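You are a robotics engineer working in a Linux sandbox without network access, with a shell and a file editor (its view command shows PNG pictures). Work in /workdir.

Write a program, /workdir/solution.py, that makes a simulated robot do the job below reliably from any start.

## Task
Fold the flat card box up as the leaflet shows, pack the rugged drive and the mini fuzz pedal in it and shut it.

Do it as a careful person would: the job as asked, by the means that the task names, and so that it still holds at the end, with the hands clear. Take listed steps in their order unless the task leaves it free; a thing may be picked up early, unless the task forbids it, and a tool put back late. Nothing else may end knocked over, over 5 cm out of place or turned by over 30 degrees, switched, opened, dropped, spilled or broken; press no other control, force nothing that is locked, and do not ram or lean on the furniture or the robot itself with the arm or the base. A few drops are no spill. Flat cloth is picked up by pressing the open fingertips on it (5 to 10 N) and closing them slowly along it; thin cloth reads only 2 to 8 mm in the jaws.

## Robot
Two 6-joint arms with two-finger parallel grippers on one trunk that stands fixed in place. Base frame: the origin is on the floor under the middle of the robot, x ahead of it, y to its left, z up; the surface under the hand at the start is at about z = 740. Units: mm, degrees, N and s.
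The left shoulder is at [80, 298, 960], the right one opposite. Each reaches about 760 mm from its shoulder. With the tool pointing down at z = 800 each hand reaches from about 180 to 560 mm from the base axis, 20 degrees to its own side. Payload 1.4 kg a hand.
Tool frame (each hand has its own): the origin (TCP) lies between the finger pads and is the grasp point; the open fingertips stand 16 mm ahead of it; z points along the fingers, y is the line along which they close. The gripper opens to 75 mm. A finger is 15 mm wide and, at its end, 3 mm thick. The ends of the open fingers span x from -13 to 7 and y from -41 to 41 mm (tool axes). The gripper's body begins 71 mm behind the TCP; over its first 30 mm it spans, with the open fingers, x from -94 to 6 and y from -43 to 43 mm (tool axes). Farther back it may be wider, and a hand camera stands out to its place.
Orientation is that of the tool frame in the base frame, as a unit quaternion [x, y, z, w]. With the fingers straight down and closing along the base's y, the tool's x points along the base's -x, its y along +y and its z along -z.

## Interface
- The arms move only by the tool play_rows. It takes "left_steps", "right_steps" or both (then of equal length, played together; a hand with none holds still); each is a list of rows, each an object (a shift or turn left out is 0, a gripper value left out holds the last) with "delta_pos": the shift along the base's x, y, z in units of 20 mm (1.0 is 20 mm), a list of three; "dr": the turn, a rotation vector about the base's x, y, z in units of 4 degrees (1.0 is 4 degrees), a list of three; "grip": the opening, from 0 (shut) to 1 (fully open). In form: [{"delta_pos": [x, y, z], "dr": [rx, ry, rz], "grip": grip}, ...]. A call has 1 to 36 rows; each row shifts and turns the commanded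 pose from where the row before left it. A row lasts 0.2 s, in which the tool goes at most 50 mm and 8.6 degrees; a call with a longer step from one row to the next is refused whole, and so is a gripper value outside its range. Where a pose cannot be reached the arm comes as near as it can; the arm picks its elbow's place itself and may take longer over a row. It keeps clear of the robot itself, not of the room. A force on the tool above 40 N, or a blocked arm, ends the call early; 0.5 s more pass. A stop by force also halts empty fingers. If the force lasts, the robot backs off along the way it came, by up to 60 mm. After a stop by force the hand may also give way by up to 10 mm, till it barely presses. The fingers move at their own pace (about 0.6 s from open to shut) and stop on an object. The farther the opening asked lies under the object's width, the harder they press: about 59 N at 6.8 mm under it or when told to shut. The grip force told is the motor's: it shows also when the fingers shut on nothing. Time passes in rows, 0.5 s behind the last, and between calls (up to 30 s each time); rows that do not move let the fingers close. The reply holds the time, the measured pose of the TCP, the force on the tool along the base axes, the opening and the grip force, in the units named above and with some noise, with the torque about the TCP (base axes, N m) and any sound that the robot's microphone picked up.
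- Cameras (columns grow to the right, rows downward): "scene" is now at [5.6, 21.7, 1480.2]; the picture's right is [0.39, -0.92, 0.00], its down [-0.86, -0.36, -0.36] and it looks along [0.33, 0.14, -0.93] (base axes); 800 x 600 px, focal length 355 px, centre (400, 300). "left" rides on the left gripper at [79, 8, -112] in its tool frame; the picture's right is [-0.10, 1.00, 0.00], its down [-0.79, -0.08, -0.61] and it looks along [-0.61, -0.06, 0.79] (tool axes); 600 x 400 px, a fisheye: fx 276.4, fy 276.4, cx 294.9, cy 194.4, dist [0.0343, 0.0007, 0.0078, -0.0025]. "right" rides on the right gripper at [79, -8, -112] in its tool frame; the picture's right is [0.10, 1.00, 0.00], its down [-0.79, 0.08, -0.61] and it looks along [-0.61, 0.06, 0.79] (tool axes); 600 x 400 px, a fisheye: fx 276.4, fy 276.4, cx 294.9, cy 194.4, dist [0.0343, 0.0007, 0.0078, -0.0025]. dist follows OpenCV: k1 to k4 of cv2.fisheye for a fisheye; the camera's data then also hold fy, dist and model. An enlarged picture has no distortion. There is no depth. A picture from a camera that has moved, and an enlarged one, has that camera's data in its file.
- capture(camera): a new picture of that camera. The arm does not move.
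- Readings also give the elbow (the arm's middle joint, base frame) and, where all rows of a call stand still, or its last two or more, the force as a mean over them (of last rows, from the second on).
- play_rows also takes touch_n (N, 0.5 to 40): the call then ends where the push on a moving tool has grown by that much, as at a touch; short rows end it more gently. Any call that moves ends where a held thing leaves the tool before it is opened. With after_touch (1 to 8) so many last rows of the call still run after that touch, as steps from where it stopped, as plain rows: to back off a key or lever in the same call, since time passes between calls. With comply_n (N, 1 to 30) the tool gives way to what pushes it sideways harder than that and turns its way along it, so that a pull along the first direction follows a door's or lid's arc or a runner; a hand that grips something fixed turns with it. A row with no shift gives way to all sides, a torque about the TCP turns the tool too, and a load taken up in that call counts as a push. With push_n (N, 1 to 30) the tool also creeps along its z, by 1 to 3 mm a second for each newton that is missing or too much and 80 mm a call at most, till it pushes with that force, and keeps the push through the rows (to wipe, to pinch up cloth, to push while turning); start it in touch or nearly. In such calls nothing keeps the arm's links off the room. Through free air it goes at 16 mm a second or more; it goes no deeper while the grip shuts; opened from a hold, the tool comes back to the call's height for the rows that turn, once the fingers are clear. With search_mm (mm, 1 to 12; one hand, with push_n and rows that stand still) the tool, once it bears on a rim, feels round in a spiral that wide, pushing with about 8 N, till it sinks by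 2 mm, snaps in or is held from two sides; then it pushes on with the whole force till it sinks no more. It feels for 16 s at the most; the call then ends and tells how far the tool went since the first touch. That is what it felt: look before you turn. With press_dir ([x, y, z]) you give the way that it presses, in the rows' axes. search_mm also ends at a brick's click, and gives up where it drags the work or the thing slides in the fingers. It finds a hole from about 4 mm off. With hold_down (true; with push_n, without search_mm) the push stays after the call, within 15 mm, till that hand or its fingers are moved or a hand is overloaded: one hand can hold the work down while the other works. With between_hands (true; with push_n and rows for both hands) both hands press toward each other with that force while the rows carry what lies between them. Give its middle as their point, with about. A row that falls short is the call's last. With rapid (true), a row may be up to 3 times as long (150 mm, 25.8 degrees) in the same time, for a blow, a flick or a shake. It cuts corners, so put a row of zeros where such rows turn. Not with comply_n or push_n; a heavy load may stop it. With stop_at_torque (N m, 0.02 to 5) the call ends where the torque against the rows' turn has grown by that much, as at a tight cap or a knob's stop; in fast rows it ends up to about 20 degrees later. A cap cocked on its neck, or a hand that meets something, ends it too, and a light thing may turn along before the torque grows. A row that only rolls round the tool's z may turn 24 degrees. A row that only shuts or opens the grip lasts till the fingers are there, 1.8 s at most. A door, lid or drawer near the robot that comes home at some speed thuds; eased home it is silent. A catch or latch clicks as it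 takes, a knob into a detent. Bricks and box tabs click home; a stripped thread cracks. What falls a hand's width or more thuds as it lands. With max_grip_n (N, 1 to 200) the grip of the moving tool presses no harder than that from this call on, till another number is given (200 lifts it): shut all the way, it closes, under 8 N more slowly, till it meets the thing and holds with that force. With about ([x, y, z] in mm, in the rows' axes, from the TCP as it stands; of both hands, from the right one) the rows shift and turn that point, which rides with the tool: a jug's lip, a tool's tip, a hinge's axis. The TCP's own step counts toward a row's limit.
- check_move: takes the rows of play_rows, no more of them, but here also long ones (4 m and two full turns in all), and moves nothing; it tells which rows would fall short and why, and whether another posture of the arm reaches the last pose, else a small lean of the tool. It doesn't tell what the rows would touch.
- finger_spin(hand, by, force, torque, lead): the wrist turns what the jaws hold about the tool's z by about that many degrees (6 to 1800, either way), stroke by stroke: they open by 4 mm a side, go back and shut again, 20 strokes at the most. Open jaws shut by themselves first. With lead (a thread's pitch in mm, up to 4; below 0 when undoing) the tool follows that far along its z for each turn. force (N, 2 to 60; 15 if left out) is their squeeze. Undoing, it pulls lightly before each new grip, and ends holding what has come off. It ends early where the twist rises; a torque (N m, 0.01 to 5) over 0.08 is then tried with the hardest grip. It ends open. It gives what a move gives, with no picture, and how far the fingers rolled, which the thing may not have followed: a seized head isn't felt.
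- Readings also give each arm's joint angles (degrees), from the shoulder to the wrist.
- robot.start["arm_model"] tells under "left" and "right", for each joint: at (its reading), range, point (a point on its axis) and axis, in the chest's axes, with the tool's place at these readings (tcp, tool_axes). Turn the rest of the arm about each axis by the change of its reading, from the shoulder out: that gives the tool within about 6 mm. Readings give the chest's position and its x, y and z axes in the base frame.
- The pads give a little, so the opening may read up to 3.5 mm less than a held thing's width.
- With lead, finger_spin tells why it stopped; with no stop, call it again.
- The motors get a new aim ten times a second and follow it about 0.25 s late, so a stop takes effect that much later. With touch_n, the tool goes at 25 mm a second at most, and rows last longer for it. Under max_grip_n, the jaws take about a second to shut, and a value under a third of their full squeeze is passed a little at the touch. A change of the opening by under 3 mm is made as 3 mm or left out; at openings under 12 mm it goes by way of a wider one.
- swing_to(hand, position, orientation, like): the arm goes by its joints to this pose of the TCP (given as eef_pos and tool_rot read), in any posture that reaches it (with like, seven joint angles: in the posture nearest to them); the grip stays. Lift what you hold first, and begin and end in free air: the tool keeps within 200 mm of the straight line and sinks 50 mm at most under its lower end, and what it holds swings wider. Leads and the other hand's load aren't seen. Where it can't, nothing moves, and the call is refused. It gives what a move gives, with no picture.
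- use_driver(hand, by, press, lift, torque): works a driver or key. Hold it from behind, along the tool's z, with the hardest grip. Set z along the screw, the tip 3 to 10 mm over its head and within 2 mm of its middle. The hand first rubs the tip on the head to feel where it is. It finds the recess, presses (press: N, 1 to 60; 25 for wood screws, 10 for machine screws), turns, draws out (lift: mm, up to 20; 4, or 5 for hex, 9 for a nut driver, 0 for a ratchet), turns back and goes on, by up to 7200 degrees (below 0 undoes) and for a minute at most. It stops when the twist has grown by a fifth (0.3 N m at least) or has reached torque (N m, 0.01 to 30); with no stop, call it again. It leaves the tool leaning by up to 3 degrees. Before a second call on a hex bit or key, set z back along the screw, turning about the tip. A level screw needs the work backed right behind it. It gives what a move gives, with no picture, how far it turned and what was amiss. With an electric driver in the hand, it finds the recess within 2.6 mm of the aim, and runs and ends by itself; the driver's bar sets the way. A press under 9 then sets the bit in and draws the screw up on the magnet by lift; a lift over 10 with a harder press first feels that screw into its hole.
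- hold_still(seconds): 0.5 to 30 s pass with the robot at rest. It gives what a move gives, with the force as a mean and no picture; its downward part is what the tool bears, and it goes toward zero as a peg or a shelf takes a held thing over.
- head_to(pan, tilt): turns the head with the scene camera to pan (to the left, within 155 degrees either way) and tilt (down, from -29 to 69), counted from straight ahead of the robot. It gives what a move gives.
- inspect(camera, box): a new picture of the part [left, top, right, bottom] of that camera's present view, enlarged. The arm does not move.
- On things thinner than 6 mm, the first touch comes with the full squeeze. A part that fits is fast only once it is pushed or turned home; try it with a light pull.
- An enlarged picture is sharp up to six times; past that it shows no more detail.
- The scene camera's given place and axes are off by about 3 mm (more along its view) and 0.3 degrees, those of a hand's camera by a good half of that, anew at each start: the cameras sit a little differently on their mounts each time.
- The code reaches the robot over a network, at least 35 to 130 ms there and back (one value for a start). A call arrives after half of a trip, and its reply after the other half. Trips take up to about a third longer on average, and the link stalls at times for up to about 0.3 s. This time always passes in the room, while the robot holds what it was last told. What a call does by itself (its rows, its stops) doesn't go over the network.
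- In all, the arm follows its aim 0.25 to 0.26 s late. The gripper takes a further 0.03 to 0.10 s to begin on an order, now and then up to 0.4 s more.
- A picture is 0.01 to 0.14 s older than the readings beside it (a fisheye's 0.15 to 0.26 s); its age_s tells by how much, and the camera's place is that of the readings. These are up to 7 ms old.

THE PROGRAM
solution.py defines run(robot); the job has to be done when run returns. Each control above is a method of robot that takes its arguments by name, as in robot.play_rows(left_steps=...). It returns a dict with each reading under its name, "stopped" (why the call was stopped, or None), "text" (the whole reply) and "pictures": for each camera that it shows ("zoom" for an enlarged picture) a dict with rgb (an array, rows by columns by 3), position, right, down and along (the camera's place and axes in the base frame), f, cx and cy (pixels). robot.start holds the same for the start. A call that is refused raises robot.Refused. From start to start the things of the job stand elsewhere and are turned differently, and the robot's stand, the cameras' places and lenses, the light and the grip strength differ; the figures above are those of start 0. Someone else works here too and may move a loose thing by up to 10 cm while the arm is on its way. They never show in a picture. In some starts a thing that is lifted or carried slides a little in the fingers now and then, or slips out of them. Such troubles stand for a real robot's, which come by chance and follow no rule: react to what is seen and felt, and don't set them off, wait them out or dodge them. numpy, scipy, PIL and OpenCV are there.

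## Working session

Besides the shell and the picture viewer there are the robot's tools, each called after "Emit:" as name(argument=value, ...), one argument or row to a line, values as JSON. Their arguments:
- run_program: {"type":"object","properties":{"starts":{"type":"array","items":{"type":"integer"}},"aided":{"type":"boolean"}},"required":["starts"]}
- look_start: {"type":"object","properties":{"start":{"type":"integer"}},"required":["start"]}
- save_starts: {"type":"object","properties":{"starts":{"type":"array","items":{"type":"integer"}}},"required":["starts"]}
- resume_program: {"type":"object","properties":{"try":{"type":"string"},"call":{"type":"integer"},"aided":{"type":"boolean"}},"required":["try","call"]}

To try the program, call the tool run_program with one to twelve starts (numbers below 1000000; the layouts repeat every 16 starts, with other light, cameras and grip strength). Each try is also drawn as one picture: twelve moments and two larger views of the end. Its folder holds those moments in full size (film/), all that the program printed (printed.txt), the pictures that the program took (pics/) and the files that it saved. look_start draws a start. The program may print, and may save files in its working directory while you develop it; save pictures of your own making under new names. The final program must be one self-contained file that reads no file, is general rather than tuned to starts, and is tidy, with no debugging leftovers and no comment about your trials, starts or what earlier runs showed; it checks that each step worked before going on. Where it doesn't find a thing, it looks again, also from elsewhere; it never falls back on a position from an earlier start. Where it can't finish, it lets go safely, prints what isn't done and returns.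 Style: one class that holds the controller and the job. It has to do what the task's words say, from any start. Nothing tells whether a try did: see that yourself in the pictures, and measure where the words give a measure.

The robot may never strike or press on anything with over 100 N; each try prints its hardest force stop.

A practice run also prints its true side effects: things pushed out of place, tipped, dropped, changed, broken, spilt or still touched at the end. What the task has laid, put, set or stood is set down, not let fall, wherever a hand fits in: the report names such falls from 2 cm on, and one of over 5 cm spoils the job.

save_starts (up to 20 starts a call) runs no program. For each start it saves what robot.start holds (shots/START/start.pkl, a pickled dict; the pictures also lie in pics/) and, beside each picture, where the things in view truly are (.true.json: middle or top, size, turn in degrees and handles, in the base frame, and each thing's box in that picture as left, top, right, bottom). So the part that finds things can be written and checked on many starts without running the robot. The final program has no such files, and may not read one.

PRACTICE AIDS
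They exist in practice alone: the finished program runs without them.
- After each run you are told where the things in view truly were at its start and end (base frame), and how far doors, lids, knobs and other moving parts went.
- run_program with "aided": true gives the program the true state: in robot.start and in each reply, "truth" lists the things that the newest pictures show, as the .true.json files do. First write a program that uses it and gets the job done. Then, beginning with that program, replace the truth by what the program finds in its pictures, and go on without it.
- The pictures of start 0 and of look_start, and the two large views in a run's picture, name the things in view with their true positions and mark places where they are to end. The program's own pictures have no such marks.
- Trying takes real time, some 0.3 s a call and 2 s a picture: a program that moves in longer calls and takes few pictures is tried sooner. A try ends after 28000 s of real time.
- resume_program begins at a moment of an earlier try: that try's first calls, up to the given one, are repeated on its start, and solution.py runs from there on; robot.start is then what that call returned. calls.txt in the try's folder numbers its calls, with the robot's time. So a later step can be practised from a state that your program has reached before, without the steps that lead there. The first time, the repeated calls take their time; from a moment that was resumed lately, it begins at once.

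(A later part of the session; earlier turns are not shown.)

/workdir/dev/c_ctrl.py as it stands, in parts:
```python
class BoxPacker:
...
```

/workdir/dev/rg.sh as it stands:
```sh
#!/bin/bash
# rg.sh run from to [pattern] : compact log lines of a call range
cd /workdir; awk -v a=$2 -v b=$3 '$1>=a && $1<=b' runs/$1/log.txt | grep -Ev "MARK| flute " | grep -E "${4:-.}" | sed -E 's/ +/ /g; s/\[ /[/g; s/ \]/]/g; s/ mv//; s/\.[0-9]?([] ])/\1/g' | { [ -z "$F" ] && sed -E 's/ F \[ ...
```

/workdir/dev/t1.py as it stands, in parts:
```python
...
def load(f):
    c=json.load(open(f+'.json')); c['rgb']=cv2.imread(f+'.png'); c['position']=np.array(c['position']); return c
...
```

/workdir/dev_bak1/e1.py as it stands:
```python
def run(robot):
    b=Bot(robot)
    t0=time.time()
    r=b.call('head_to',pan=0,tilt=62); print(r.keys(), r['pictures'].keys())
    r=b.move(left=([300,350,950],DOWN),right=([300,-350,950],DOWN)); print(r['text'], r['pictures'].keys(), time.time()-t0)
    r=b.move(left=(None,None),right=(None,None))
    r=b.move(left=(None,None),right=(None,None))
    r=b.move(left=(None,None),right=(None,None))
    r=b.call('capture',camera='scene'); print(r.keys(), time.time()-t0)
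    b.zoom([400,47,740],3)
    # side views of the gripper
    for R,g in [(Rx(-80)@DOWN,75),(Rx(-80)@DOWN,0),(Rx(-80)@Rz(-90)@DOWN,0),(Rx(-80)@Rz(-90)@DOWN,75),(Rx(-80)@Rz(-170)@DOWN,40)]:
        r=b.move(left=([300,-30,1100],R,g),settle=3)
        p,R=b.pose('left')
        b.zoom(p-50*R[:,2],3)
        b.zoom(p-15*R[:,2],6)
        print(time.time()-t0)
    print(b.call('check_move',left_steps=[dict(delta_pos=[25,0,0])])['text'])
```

View /workdir/pics/m.png

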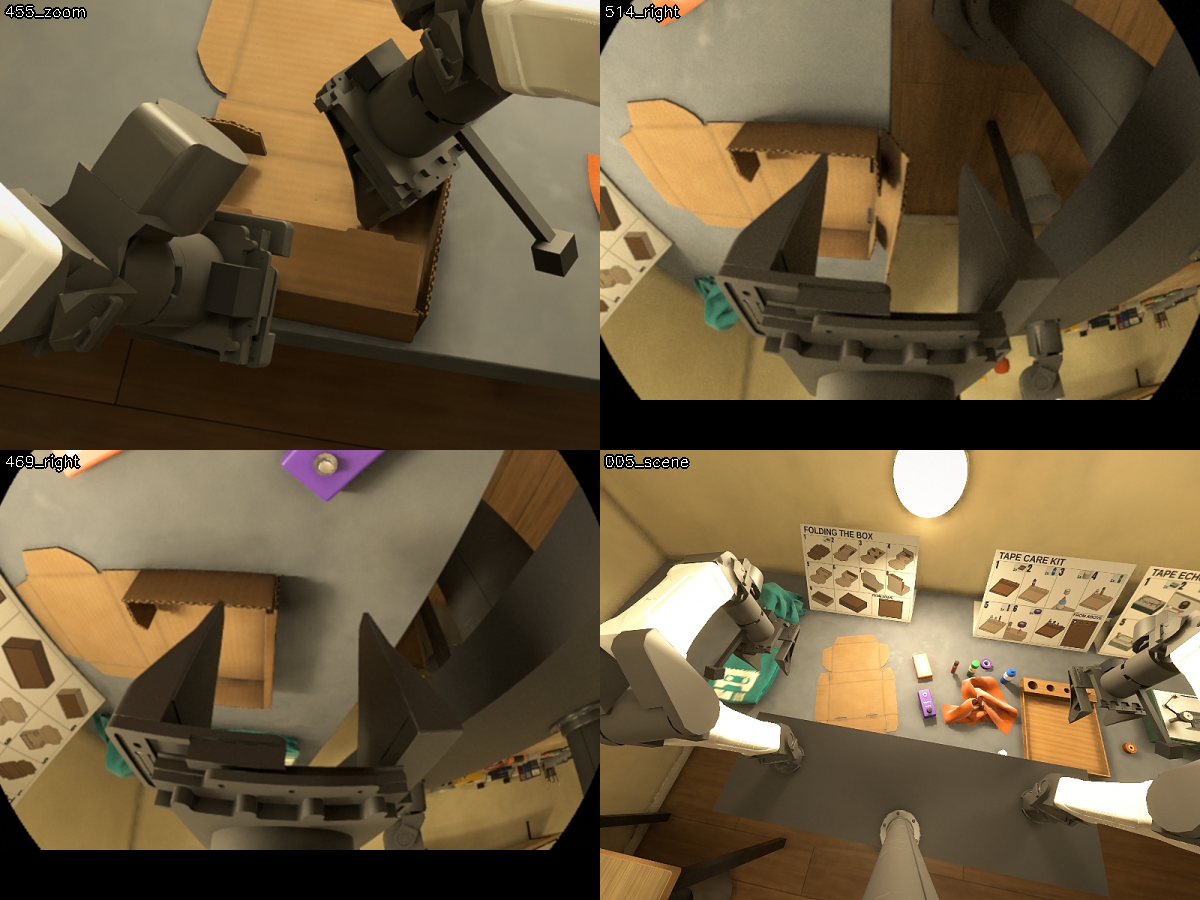

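```bash
cd /workdir && for r in 119_start26 119_start27 119_start19 119_start18; do echo "## $r $(grep -E 'CHECK (turning the left|folding the front wall up True)' runs/$r/log.txt | grep -oE '(ls|rs|lf|rf|F|T)=[-0-9]+/[0-9]+' | tr '\n' ' ')"; grep " crease " runs/$r/log.txt | awk '{printf "%.0fN(%.0f,%.0f) ",$4,$5,$6}'; echo; done; grep MARK runs/119_start26/log.txt | tail -10 | head -3; F=1 dev/rg.sh 119_start26 358 388 "follow|crease_top l|raise_front"
```

```text
## 119_start26 ls=84/86 rs=-0/74 lf=83/84 rf=78/77 ls=77/86 rs=-0/85 lf=83/84 rf=82/76 F=57/60 T=38/56 
7N(13,24) 7N(23,18) 8N(28,10) 8N(27,7) 10N(26,7) 11N(26,6) 13N(26,5) 14N(24,4) 16N(23,2) 17N(22,-0) 17N(22,-1) 17N(22,-1) 17N(22,-2) 17N(22,-2) 17N(22,-2) 17N(22,-2) 
## 119_start27 ls=87/87 rs=-0/78 lf=83/83 rf=0/83 ls=87/87 rs=-0/86 lf=85/83 rf=0/83 F=-0/60 T=0/56 
7N(22,30) 7N(31,17) 8N(33,6) 8N(30,-5) 9N(28,-11) 
## 119_start19 ls=89/88 rs=-0/76 lf=78/77 rf=0/83 ls=91/89 rs=-0/86 lf=88/78 rf=0/84 F=52/60 T=51/56 
7N(12,24) 7N(20,18) 8N(24,10) 8N(24,7) 10N(24,6) 11N(24,5) 13N(24,-0) 13N(23,-0) 15N(22,-2) 16N(20,-4) 
## 119_start18 ls=89/89 rs=-0/79 lf=78/78 rf=0/79 ls=89/89 rs=-0/88 lf=86/78 rf=0/79 F=0/50 T=49/56 
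7N(21,28) 7N(30,16) 8N(31,9) 8N(31,4) 9N(30,2) 10N(30,-0) 12N(24,-16) 
345 === MARK build_front t 592.2
345 === MARK a11 t 592.2
393 === MARK a12 t 668.0
358 raise_front l [-119 50 -0] err [4 0 1] F [-11 5 2] w 70.7
359 follow l [-115 51 18] err [3 1 -1] F [-4 2 -7] w 70.7
360 follow l [-112 51 31] err [1 1 -0] F [-4 1 -7] w 70.7
361 follow l [-107 51 47] err [-3 1 -2] F [0 -7 -2] w 68.1
362 follow l [-106 51 47] err [-2 1 -1] F [-1 -6 -1] w 68.1
363 follow l [-106 51 47] err [-2 1 -1] F [-3 -5 -2] w 68.1
364 follow l [-105 51 48] err [-2 1 -1] F [-2 -5 -1] w 68.1
365 follow l [-97 50 61] err [-5 0 -2] F [-1 -6 -0] w 58.1
366 follow l [-93 49 63] err [-1 -1 -0] F [0 -4 0] w 58.1
367 follow l [-72 46 72] err [3 -3 1] F [2 -6 -0] w 48.8
368 follow l [-47 44 75] err [8 -5 3] F [-10 1 0] w 41.8
369 follow l [-35 44 74] err [-0 -5 2] F [-12 1 2] w 41.8
370 crease_top l [-28 45 73] err [6 -4 1] F [-13 1 1] w 42.2
371 crease_top l [-19 46 67] err [5 -4 1] F [-11 1 7] w 41.8
372 crease_top l [-13 45 58] err [5 -4 1] F [-8 -0 7] w 41.4
373 crease_top l [-14 44 55] err [2 -5 5] F [-2 -1 18] w 41.4
374 crease_top l [-15 44 55] err [2 -5 7] F [-1 -1 18] w 41.4
375 crease_top l [-15 44 54] err [2 -5 6] F [-1 -1 21] w 41.4
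376 crease_top l [-15 44 53] err [1 -5 6] F [-1 -0 22] w 41.4
377 crease_top l [-17 45 51] err [0 -4 5] F [-1 -1 23] w 41.4
378 crease_top l [-18 46 49] err [-0 -3 4] F [-2 -1 25] w 41.4
379 crease_top l [-19 46 47] err [-1 -3 4] F [-0 -0 25] w 41.1
380 crease_top l [-19 46 46] err [-0 -3 5] F [0 -1 26] w 41.1
381 crease_top l [-19 46 46] err [-0 -3 6] F [0 -0 28] w 41.1
382 crease_top l [-19 45 46] err [-0 -4 5] F [-0 -0 27] w 41.1
383 crease_top l [-19 45 45] err [-0 -4 6] F [0 1 28] w 41.1
384 crease_top l [-19 45 45] err [-0 -4 6] F [-0 0 28] w 41.1
385 crease_top l [-19 45 45] err [-0 -4 6] F [-0 1 28] w 41.1
386 crease_top l [-19 43 64] err [2 -6 2] F [7 -3 -0] w 41.4
387 crease_top l [-53 44 112] err [1 0 -1] F [1 2 -5] w 41.4
```

```bash
cd /workdir && for r in runs/11[129]_*; do [ -n "$(grep ' crease ' $r/log.txt)" ] || continue; echo "$(basename $r) sides: $(grep -E 'CHECK folding the right side up True' $r/log.txt | head -1 | grep -oE '(ls|rs|lf|rf)=[-0-9]+/[-0-9]+' | sed -E 's/=.*\//=/' | tr '\n' ' ') | front: $(grep -E 'CHECK folding the front wall up True' $r/log.txt | grep -oE '(ls|rs|T)=[-0-9]+/[0-9]+' | tr '\n' ' ') $(grep ' crease ' $r/log.txt | awk 'NR==1{printf "(%.0f,%.0f) ",$5,$6} NR==3{printf "(%.0f,%.0f) ",$5,$6} END{printf "n=%d %.0fN(%.0f,%.0f) ",NR,$4,$5,$6}') locks=$(grep -c 'CHECK locking' $r/log.txt)"; done
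```

```text
111_start11 sides: ls=91 rs=85 lf=-35 rf=-12  | front: ls=89/89 rs=-0/86 T=-0/56  (18,27) (27,11) n=8 13N(22,-16)  locks=1
111_start12 sides: ls=87 rs=85 lf=-13 rf=-22  | front: ls=86/85 rs=-0/87 T=52/56  (13,25) (25,9) n=10 16N(21,-5)  locks=1
111_start13 sides: ls=87 rs=86 lf=-19 rf=-14  | front: ls=87/88 rs=86/86 T=54/56  (18,27) (27,10) n=8 14N(18,-18)  locks=2
111_start14 sides: ls=86 rs=87 lf=-16 rf=-21  | front: ls=86/86 rs=-0/87 T=54/56  (17,27) (26,6) n=4 8N(23,-7)  locks=1
111_start15 sides: ls=86 rs=88 lf=-18 rf=-25  | front: ls=87/86 rs=-0/88 T=55/56  (17,25) (26,10) n=7 12N(21,-13)  locks=1
111_start9 sides: ls=88 rs=90 lf=-21 rf=-35  | front: ls=88/88 rs=0/91 T=55/56  (16,26) (26,10) n=9 16N(18,-20)  locks=4
112_start0 sides: ls=86 rs=90 lf=-15 rf=-35  | front: ls=86/86 rs=-0/91 T=54/56  (16,26) (26,9) n=5 9N(21,-13)  locks=1
112_start1 sides: ls=86 rs=86 lf=-14 rf=-16  | front: ls=86/86 rs=0/86 T=49/56  (23,28) (32,9) n=8 14N(21,-21)  locks=1
112_start4 sides: ls=91 rs=89 lf=-35 rf=-31  | front: ls=73/88 rs=-0/81 T=62/56  (11,23) (30,9) n=16 17N(26,-1)  locks=2
112_start5 sides: ls=86 rs=84 lf=-13 rf=-14  | front: ls=86/84 rs=-0/86 T=50/56  (8,23) (19,14) n=9 14N(20,-4)  locks=2
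112_start7 sides: ls=87 rs=85 lf=-11 rf=-19  | front: ls=86/86 rs=-0/87 T=53/56  (10,24) (22,12) n=9 14N(18,-4)  locks=1
119_start18 sides: ls=90 rs=88 lf=-34 rf=-26  | front: ls=89/89 rs=-0/88 T=49/56  (21,28) (31,9) n=7 12N(24,-16)  locks=1
119_start19 sides: ls=91 rs=85 lf=-36 rf=-12  | front: ls=91/89 rs=-0/86 T=51/56  (12,24) (24,10) n=10 16N(20,-4)  locks=1
119_start22 sides: ls=85 rs=85 lf=-13 rf=-12  | front: ls=86/84 rs=-0/86 T=44/56  (16,25) (24,9) n=10 17N(18,-4)  locks=1
119_start26 sides: ls=87 rs=85 lf=-13 rf=-16  | front: ls=77/86 rs=-0/85 T=38/56  (13,24) (28,10) n=16 17N(22,-2)  locks=3
119_start27 sides: ls=87 rs=86 lf=-19 rf=-15  | front: ls=87/87 rs=-0/86 T=0/56  (22,30) (33,6) n=5 9N(28,-11)  locks=6
119_start30 sides: ls=87 rs=85 lf=-17 rf=-16  | front: ls=87/85 rs=-0/86 T=55/56  (16,24) (25,8) n=11 17N(18,-26)  locks=1
```

```bash
cd /workdir && grep -E "CHECK (turning|folding the (left|right) side)" runs/119_start{26,27}/log.txt | sed -E 's/.*start([0-9]+).*CHECK/\1/; s/box.*//; s/=[-0-9]+\//=/g' ; cat dev/data.py | head -30; cat > /tmp/t24.py <<'E'
import glob,json,pickle,sys
exec(''.join(open(f).read() for f in sorted(glob.glob('/workdir/dev/[a-e]_*.py'))))
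np.set_printoptions(precision=2,suppress=True)
BoxPacker.note=lambda s,*a: print(*a)
def cam(p):
    c=json.load(open(p+'.json')); c['rgb']=cv2.imread(p+'.png')[...,::-1]; return c
c=cam('/workdir/runs/119_start24/pics/005_scene'); print({k:v for k,v in c.items() if k!='rgb'})
im=c['rgb'][250:380,390:560]; cv2.imwrite('/workdir/pics/m.png',cv2.resize(im[...,::-1],None,fx=5,fy=5,interpolation=cv2.INTER_NEAREST))
E
python3 /tmp/t24.py
```

```text
26 folding the left side up True ls=87 lf=-13 lb=-13 
26 folding the right side up True ls=87 rs=85 lf=-13 rf=-16 lb=-13 rb=-16 
26 turning the right ears in True ls=87 rs=74 lf=-14 rf=77 lb=-13 rb=95 
26 turning the left ears in True ls=86 rs=74 lf=84 rf=77 lb=94 rb=95 
26 folding the right side up True ls=86 rs=85 lf=84 rf=76 lb=94 rb=97 
27 folding the left side up True ls=87 lf=-19 lb=-20 
27 folding the right side up False ls=87 lf=-19 lb=-20 
27 folding the right side up True ls=87 rs=86 lf=-19 rf=-15 lb=-20 rb=-16 
27 turning the right ears in True ls=87 rs=78 lf=-19 rf=83 lb=-20 rb=94 
27 turning the left ears in True ls=87 rs=78 lf=83 rf=83 lb=95 rb=94 
27 folding the right side up True ls=87 rs=86 lf=83 rf=83 lb=95 rb=94 
# dataset helper: exec after the sources
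import pickle,glob,json,os
from PIL import Image
np.set_printoptions(precision=1, suppress=True, linewidth=220)
NAME={'front wall':'front','wall top':'top','inner wall':'inner','back wall':'back','lid flap':'flap','left lid wing':'left wing','right lid wing':'right wing'}
def load_cam(f):
    c=json.load(open(f[:-3]+'json')); c['rgb']=np.array(Image.open(f).convert('RGB')); return c
def shots(run):
    d=glob.glob(f'/workdir/runs/{run}*')[0]; S=pickle.load(open(d+'/shots.pkl','rb'))
    fs=[f for f in sorted(glob.glob(d+'/pics/*.png'),key=lambda f:int(os.path.basename(f).split('_')[0]))][-len(S):]
    for s,f in zip(S,fs):
        s['file']=f; s['st']=pickle.loads(s['state']); T=s['st']['truth']
        s['folds']={NAME.get(k[14:],k[14:]):t['now'] for k,t in T.items() if 'now' in t and k.startswith('flat card box')}
        t=T['flat card box']; s['box']=np.array([*t['centre'][:2],t['yaw']+90])+s['st'].get('off',0)
    return S
def shot(run,num): return [s for s in shots(run) if os.path.basename(s['file']).startswith(f'{num}_')][0]
{'position': [17.2, 11.2, 1487.2], 'right': [0.1747, -0.9846, 0.0], 'down': [-0.87, -0.1544, -0.4682], 'along': [0.461, 0.0818, -0.8836], 'f': 315.2, 'cx': 400.0, 'cy': 300.0, 'age_s': 0.05}
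```

View /workdir/pics/m.png

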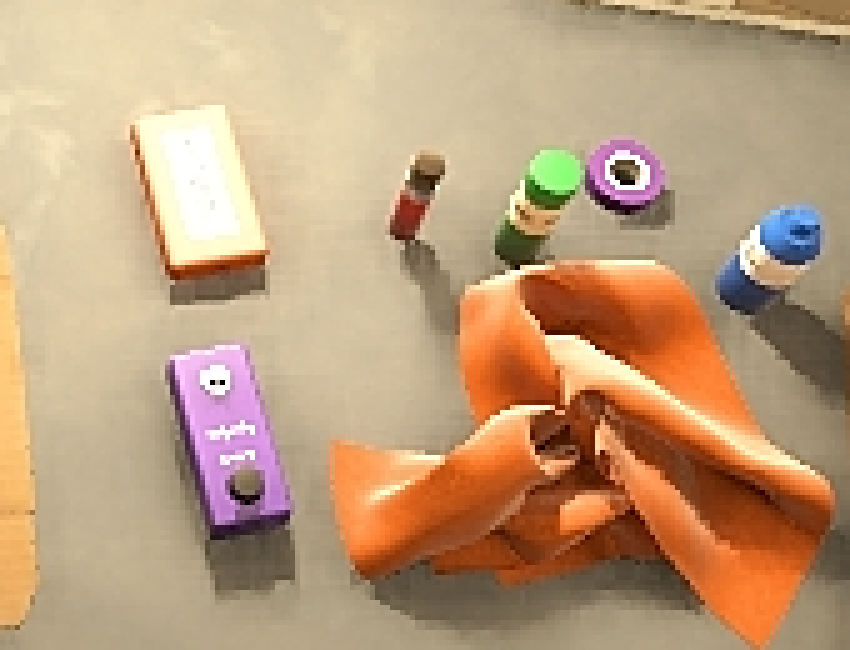

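```bash
cd /workdir && wc -l dev/[a-z]_*.py && cat dev/e_run.py && cat dev/z_dev.py && cat dev/mk.py dev/e1.py
```

```text
  166 dev/a_math.py
  123 dev/b_card.py
  324 dev/c_ctrl.py
  273 dev/c_see.py
  156 dev/c_take.py
  439 dev/d_job.py
  189 dev/e_run.py
  110 dev/z_dev.py
 1780 total

    # ---- the job

    def attempt(self, what, act, check, tries=3):
        """Repeat a step until a look with the hands clear shows it done."""
        for _ in range(tries):
            try:
                act()
            except RuntimeError as trouble:
                print(f'{what}: {trouble}')
            self.withdraw()
            if check():
                return
        raise RuntimeError(f'{what} did not work')

    def survey(self):
        self.park(*HANDS)
        self.find_blank()
        for name in ITEMS:
            self.find_item(name)
        self.map_table()
        self.choose_bench()
        for hand in HANDS:
            self.calibrate(hand, VIEWS[:4])

    def make_room(self, within=(12, 20, 6)):
        """See that the blank lies on the bench, with no item in the hands' way."""
        def act():
            names = sorted(filter(self.in_the_way, ITEMS), key=lambda name: self.items[name][0])
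            if names:
                self.set_aside(names[0])
            else:
                self.drag_blank()

        def ready():
            flat = LID + FRONT * int(self.folds['front'] < 10) if self.folds['left side'] else PANELS
            self.box = self.search(self.look(), 'card', box_solids(self.folds), flat, self.bench, 350, 90)
            self.find_box(flat)
            for name in ITEMS:
                self.find_item(name)
            return bool(np.all(abs(self.box - self.bench) < within)) and not any(map(self.in_the_way, ITEMS))
        if not ready():
            self.attempt('making room for the blank', act, ready, 14)

    def prepare(self):
        self.make_room((7, 8, 3))
        for hand in HANDS:
            self.calibrate(hand, VIEWS[2:])

    def see_sides(self):
        self.find_box(LID + FRONT)
        camera = self.look(self.on_box(0, 0, 30), 270)
        for part, hand in product((' side', ' front ear', ' back ear'), HANDS):
            self.folds[hand + part] = self.fluted_angle(camera, hand + part) or 0

    def side_angles(self, x, names, **ranges):
        """Fold angles that show poorly from the head, as the right hand sees them from beside the box."""
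        self.travel(right=self.spot((x, -135, 90), lean(15, 90, 90), 75))
        angles = self.outlined_angles(self.hand_view('right'), names, **ranges)
        self.note('side', angles)
        self.park('right')
        return angles

    def raise_side(self, hand):
        def act():
            self.make_room()
            if self.folds[hand + ' side'] > 62:
                self.nudge_side(hand)
                return
            if self.folds[hand + ' side'] < 15:
                lifted = self.pry(hand, (0, SIGN[hand] * 135), -90 * SIGN[hand], 0, 18)
                self.withdraw()
                self.find_box(LID + FRONT)
                if not lifted:
                    return
            self.fold_side(hand)

        def check():
            self.see_sides()
            return self.folds[hand + ' side'] > 80
        self.attempt(f'folding the {hand} side up', act, check, 9)

    def turn_ears_in(self, hand):
        ears = ((1, hand + ' back ear'), (-1, hand + ' front ear'))[::SIGN[hand]]

        def act():
            self.make_room()
            self.hold_floor(OTHER[hand], -8, -22 * SIGN[hand], 33, 15)
            for end, name in ears:
                if self.folds[name] < 70:
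                    self.fold_ear(hand, end)

        def check():
            self.see_sides()
            return all(self.folds[name] >= 70 for _, name in ears)
        self.attempt(f'turning the {hand} ears in', act, check)

    def build_front(self):
        def act():
            self.make_room((9, 20, 6))
            if self.folds['front'] > 14 or self.on_box(-157.7, 10)[0] < self.edge - 25:
                self.raise_front(self.folds['front'])
            elif self.pry('left', (-157.7, 10), 0, -90, 34):
                self.withdraw()
                self.find_box(LID)
                self.raise_front()

        def raised():
            seen = self.outlined_angles(self.find_box(LID), FRONT, front=range(0, 91, 5), top=(0, self.folds['top']))
            self.folds.update(front=seen['front'], top=self.folds['top'] * (seen['front'] > 30))
            return self.folds['top'] > 0

        def locked():
            self.folds.update(front=89, top=85, inner=95)
            self.see_sides()
            return self.side_angles(-75, FRONT, front=(50, 60, 89), top=(55, 85), inner=(5, 60, 95))['front'] > 80
        self.attempt('folding the front wall up', act, raised, 9)
        self.attempt('locking the front wall', self.lock_front, locked, 6)

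    def see_lid(self, back=(47,), lid=range(-6, 70, 3)):
        camera = self.find_box(TRAY, (50, 0, 50), 380)
        self.folds.update(self.outlined_angles(camera, LID, back=back, lid=lid))
        return camera

    def build_sides(self):
        for hand in HANDS:
            self.raise_side(hand)

    def build_ears(self):
        for hand in HANDS[::-1]:
            self.turn_ears_in(hand)
        for hand in HANDS:
            if self.folds[hand + ' side'] <= 80:
                self.raise_side(hand)

    def build_lid(self):
        def bent():
            self.see_lid(range(0, 60, 2), (0,))
            return self.folds['back'] > 5

        def folded_in():
            camera = self.see_lid()
            for hand in HANDS:
                self.folds[hand + ' wing'] = self.fluted_angle(camera, hand + ' wing') or 0
            self.folds.update(self.outlined_angles(camera, LID, flap=range(0, 100, 4)))
            return min(self.folds['left wing'], self.folds['right wing']) > 86

        def fold():
            if self.folds['left wing'] > 25:
                raise RuntimeError('the left wing is too bent to lift the lid by')
            if np.any(abs(self.box - self.bench) > (12, 15, 5)):
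                self.take_tray()
                self.release_tray()
                self.withdraw()
            bent()
            self.fold_lid_parts()
            self.folds.update({'flap': 52, 'left wing': 100, 'right wing': 100})
        self.choose_bench(20)
        self.attempt('bending the back wall', self.bend_back, bent)
        self.attempt('folding the wings and the flap in', fold, folded_in)
        self.attempt('creasing the flap', self.crease_flap, folded_in)

    def fill(self):
        for name in ITEMS:
            def packed():
                self.see_lid()
                self.find_item(name)
                return self.is_packed(name)
            self.find_item(name)
            self.attempt(f'packing the {name}', lambda: self.pack(name), packed, 5)

    def close(self):
        def act():
            if self.folds['lid'] > 78:
                self.press_lid()
            else:
                self.shut_lid()

        def shut():
            if self.sight_item('pedal', self.see_lid(), self.items['pedal'], 30):
                return False
            self.folds.update(back=88, flap=86)
            self.folds.update(self.side_angles(-25, ('lid', 'left side'), lid=range(60, 95, 2)))
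            return self.folds['lid'] >= 88
        self.attempt('shutting the lid', act, shut, 5)

    def stages(self):
        return (self.survey, self.prepare, self.build_sides, self.build_ears, self.build_front, self.build_lid,
                self.fill, self.close)

STRICT=False; WATCH={}; TRIES=None
import sys, pickle, base64, traceback, zlib
np.set_printoptions(precision=1, suppress=True, linewidth=220)
SHORT={'left side':'ls','right side':'rs','left front ear':'lf','right front ear':'rf','left back ear':'lb','right back ear':'rb','front wall':'F','wall top':'T','inner wall':'I','back wall':'B','lid':'L','lid flap':'fl','left lid wing':'lw','right lid wing':'rw'}
def hull(h,q,g=0):
    L,A=links(h,q); M=MIRROR if h=='right' else np.eye(3); f=M@rz(-q[0])@ry(q[1]+q[2]+q[3]-180)@[40,0,0]; t=L[4]+A@TCP_TO_TIP
    S=[(L[2],40),(L[3],40),(L[2]+f,45),(L[3]+f,45),((L[2]+L[3])/2+f,45),(.25*L[1]+.75*L[2],35)]+[(t+A@p,r) for p,r in (([-41,0,-145],36),([-65,0,-102],45),([-18,0,-102],45),([-25,g/2,-60],28),([-5,g/2,-25],14),([82,SIGN[h]*8,-128],28),([-25,-g/2,-60],28),([-5,-g/2,-25],14))]
    return np.array([p for p,r in S]),np.array([r for p,r in S])
def clearance(ql,qr,gl=0,gr=0):
    (a,ra),(b,rb)=hull('left',ql,gl),hull('right',qr,gr); g=np.linalg.norm(a[:,None]-b,axis=2)-ra[:,None]-rb
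    return round(g.min()),*map(int,np.unravel_index(g.argmin(),g.shape))
class Dev(BoxPacker):
    def clear(self,track):
        n=max(map(len,track.values())); out=[]
        for lead in (0,1):
            def row(h,k):
                q,g,p=track[h][k] if h in track else (self.joints(h),self.opening[h],self.push[h])
                w=np.clip((q-(track[h][k-1][0] if k else self.joints(h)))/.08,-1,1) if h in track else np.zeros(6)
                return q+lead*self.lead(h,q,w,p),g
            out.append(min(clearance(l[0],r[0],l[1],r[1]) for l,r in ((row('left',k),row('right',k)) for k in range(n))))
        return out
    def play(self,track,*a):
        c=self.clear(track)
        if c[0][0]<12 or c[1][0]<0: self.note('CLEAR',c)
        return super().play(track,*a)
    def __init__(self, robot):
        super().__init__(robot)
        self.n=0; self.truth={t['name']:t for t in robot.start.get('truth') or []}; self.states={}; self.shots=[]
        self.out=open('log.txt','w'); self.seen={}; self.done=[]
        if STATE:
            self.__dict__.update(pickle.loads(zlib.decompress(base64.b64decode(STATE))))
            if self.room is not None: self.room=np.float32(self.room)
    def note(self,*a):
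        print(self.n,*[round(x,1) if isinstance(x,float) else x for x in a],file=self.out,flush=True)
    def dump(self,full=False):
        d={k:v for k,v in self.__dict__.items() if k not in('robot','now','out','states','shots')}
        if d['room'] is not None: d['room']=np.uint8(np.clip(d['room'],0,80)) if full else None
        if d['overview']: d['overview']={k:v for k,v in d['overview'].items() if np.ndim(v)<2 or k=='axes'}
        return pickle.dumps(d)
    def mark(self,name):
        self.states[name]=(self.n,self.dump(True)); pickle.dump(self.states,open('states.pkl','wb')); self.note('=== MARK',name,'t',self.now['t'])
    def call(self,name,**kw):
        r=super().call(name,**kw); self.n+=1
        if r['stopped']: self.note('STOPPED',r['stopped'])
        extra=[l for l in r['text'].split('\n') if not l.startswith(('t:','left_','right_','left joints','right joints','chest','head pan','taken','stops so far','stopped in')) and 'times; it has' not in l]
        if extra: self.note('TEXT',extra)
        if STRICT and (r['stopped'] and 'left the tool' not in r['stopped'] or 'leant' in r['text'] or 'out of reach' in r['text']): raise RuntimeError('stop')
        if r.get('pictures'):
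            self.seen={t['name']:t for t in r.get('truth') or []}; self.truth.update(self.seen)
            for k,c in r['pictures'].items():
                self.shots.append(dict(n=self.n,cam=k,truth=self.seen,now={a:b for a,b in self.now.items() if a not in('pictures','truth','text')},state=self.dump()))
            pickle.dump(self.shots,open('shots.pkl','wb'))
        return r
    def move(self,*a,**kw):
        super().move(*a,**kw); r=self.now
        if VERBOSE:
            for h in HANDS:
                if h in kw:
                    w=[x for x in (kw[h] if isinstance(kw[h],list) else [kw[h]]) if 'at' in x]
                    p=self.tip(h)[0]; B=rz(self.box[2]) if self.box is not None else np.eye(3)
                    self.note('  mv',sys._getframe(1).f_code.co_name.replace('bear_on','lock_front'),h[0],self.in_box(p) if self.box is not None else p,'err',(p-w[-1]['at'])@B if w else '','F',np.array(r[h+'_ft_force'])@B,'w',r[h+'_gripper_width'])
        if sys._getframe(1).f_code.co_name in WATCH: self.snap('',*WATCH[sys._getframe(1).f_code.co_name])
    def attempt(self,what,act,check,*a):
        def act2():
            self.k=getattr(self,'k',0)+1; self.mark(f'a{self.k}'); self.note('TRY',what)
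            try: act()
            except RuntimeError as e: self.note('TROUBLE',[(f.name,f.lineno) for f in traceback.extract_tb(e.__traceback__)][1:],repr(e)); self.snap('trouble'); raise
        def check2():
            ok=check(); self.note('CHECK',what,ok if not isinstance(ok,dict) else 'pic',self.versus()); return ok
        return super().attempt(what,act2,check2,*([TRIES] if TRIES else a))
    def versus(self):
        N={'front wall':'front','wall top':'top','inner wall':'inner','back wall':'back','lid flap':'flap','left lid wing':'left wing','right lid wing':'right wing'}
        out=[]
        for k,v in SHORT.items():
            t=self.truth.get('flat card box '+k); e=self.folds[N.get(k,k)]
            if t and (abs(t['now'])>2 or e): out.append(f"{v}={t['now']:.0f}/{e:.0f}")
        b=self.truth.get('flat card box')
        if b and self.box is not None: out.append(f"box {self.box} err {self.box-[*b['centre'][:2],b['yaw']+90]} t{b['tilt']}")
        return ' '.join(out)
    def job(self,until=None):
        for stage in self.stages():
            n=stage.__name__
            if n in self.done: continue
            self.mark(n)
            if n==until: return
            stage(); self.done.append(n)
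    def tell(self,full=False):
        b=self.seen.get('flat card box'); now={SHORT[k[14:]]:round(t['now']) for k,t in sorted(self.seen.items()) if k[14:] in SHORT}
        if b: now['box']=f"{[int(x) for x in b['centre']]},{b['yaw']+90:.0f},t{b['tilt']}"
        old=self.__dict__.setdefault('told',{}); out=' '.join(f'{k}={v}' for k,v in now.items() if v!=(0 if full else old.get(k,0))); old.update(now); return out
    def fin(self,h,finger=0):
        p,A=self.tip(h); return self.in_box(p+finger*A[:,1]*self.now[h+'_gripper_width']/2),np.array(self.now[h+'_ft_force'])@rz(self.box[2])
    def cheat(self):
        self.look(self.on_box(0,0,20),330); t=self.seen.get('flat card box')
        if t: self.box=np.array([*t['centre'][:2],t['yaw']+90])+self.off
        self.note('CHEAT',self.tell(True))
    def peek(self,at=(0,0,20),span=330):
        self.look(self.on_box(*at),span); return self.tell()
    def snap(self,label='',at=(0,0,20),span=330,cam=None,box=None):
        if cam and box: self.call('inspect',camera=cam,box=box)
        elif cam: self.call('capture',camera=cam)
        else: self.look(self.on_box(*at),span)
        self.note('SNAP',label,self.tell())

def run(robot):
    d=Dev(robot)
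    try: experiment(d)
    except Exception as e: d.note('EXC',[(f.name,f.lineno) for f in traceback.extract_tb(e.__traceback__)][1:],repr(e)); print('EXC')
    d.mark('end')
# mk.py experiment.py [run mark] : builds solution.py; prints the call number to resume from
import sys,pickle,base64,glob,zlib
src=''.join(open(f).read() for f in sorted(glob.glob('/workdir/dev/[a-z]_*.py')))
st=''
if len(sys.argv)>2:
    n,s=pickle.load(open(glob.glob(f'/workdir/runs/{sys.argv[2]}*')[0]+'/states.pkl','rb'))[sys.argv[3]]; st=base64.b64encode(zlib.compress(s)).decode(); print('resume call',n)
open('/workdir/solution.py','w').write(src+f'\nSTATE={st!r}\nVERBOSE=True\n'+open(sys.argv[1]).read())
# offline dry run: perfect tracking, no pictures
import os,numpy as np
if not os.environ.get('NODRY'):
  os.chdir('/tmp'); G={}; exec(compile(open('/workdir/solution.py').read(),'sol','exec'),G); H=G['HANDS']
  now={h+k:v for h in H for k,v in (('_eef_pos',[300,G['SIGN'][h]*300,1000]),('_tool_rot',[0,1,0,0]),('_gripper_width',2.2),('_finger_force',0),('_ft_force',[0,0,0]),('_wrist_torque',[0,0,0]))}; now.update(t=0,stopped=None,text='')
  class R: start=now
  class Dry(G['Dev']):
    def joints(s,h): return s.planned[h][2] if h in s.planned else np.array([0,10,80,85,90,0.])
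    def call(s,*a,**k): return now
    def look(s,*a,**k): pass
    cheat=snap=anchor=sight_item=see_lid=see_sides=find_box=find_item=check_grip=job=look
    def mark(s,n): s.last=n
    def note(s,*a): pass
    def tell(s,*a): return ''
    def play(s,track,*a):
        import traceback; fr=[f for f in traceback.extract_stack() if f.filename=='sol' and f.name not in('move','travel','follow','go')][-1]; w=(fr.name,fr.lineno)
        c=s.clear(track)
        if (c[0][0]<8 or c[1][0]<-5) and (w,0) not in said: said.add((w,0)); print('DRY clear',c,w)
        for h in track:
            s.push[h],s.opening[h]=track[h][-1][2],track[h][-1][1]
            for q,g,_ in track[h]:
                t,A=s.true_tcp(h,q,0,s.errors[h]); t=t+A@G['TCP_TO_TIP']
                if 'SWEEP' in G: G['SWEEP'].append((fr.name,h,t,A,g))
                if not s.reaches(h,t,A,2) and (w,1) not in said: said.add((w,1)); print('DRY reach',h,w,q.round(),t.round())
        return now
  said=set(); G['VERBOSE']=False
  try: G['experiment'](Dry(R))
  except Exception as e:
    import traceback; print('DRY EXC',[(f.name,f.lineno) for f in traceback.extract_tb(e.__traceback__)][1:],repr(e))
def experiment(d):
    d.job()
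```

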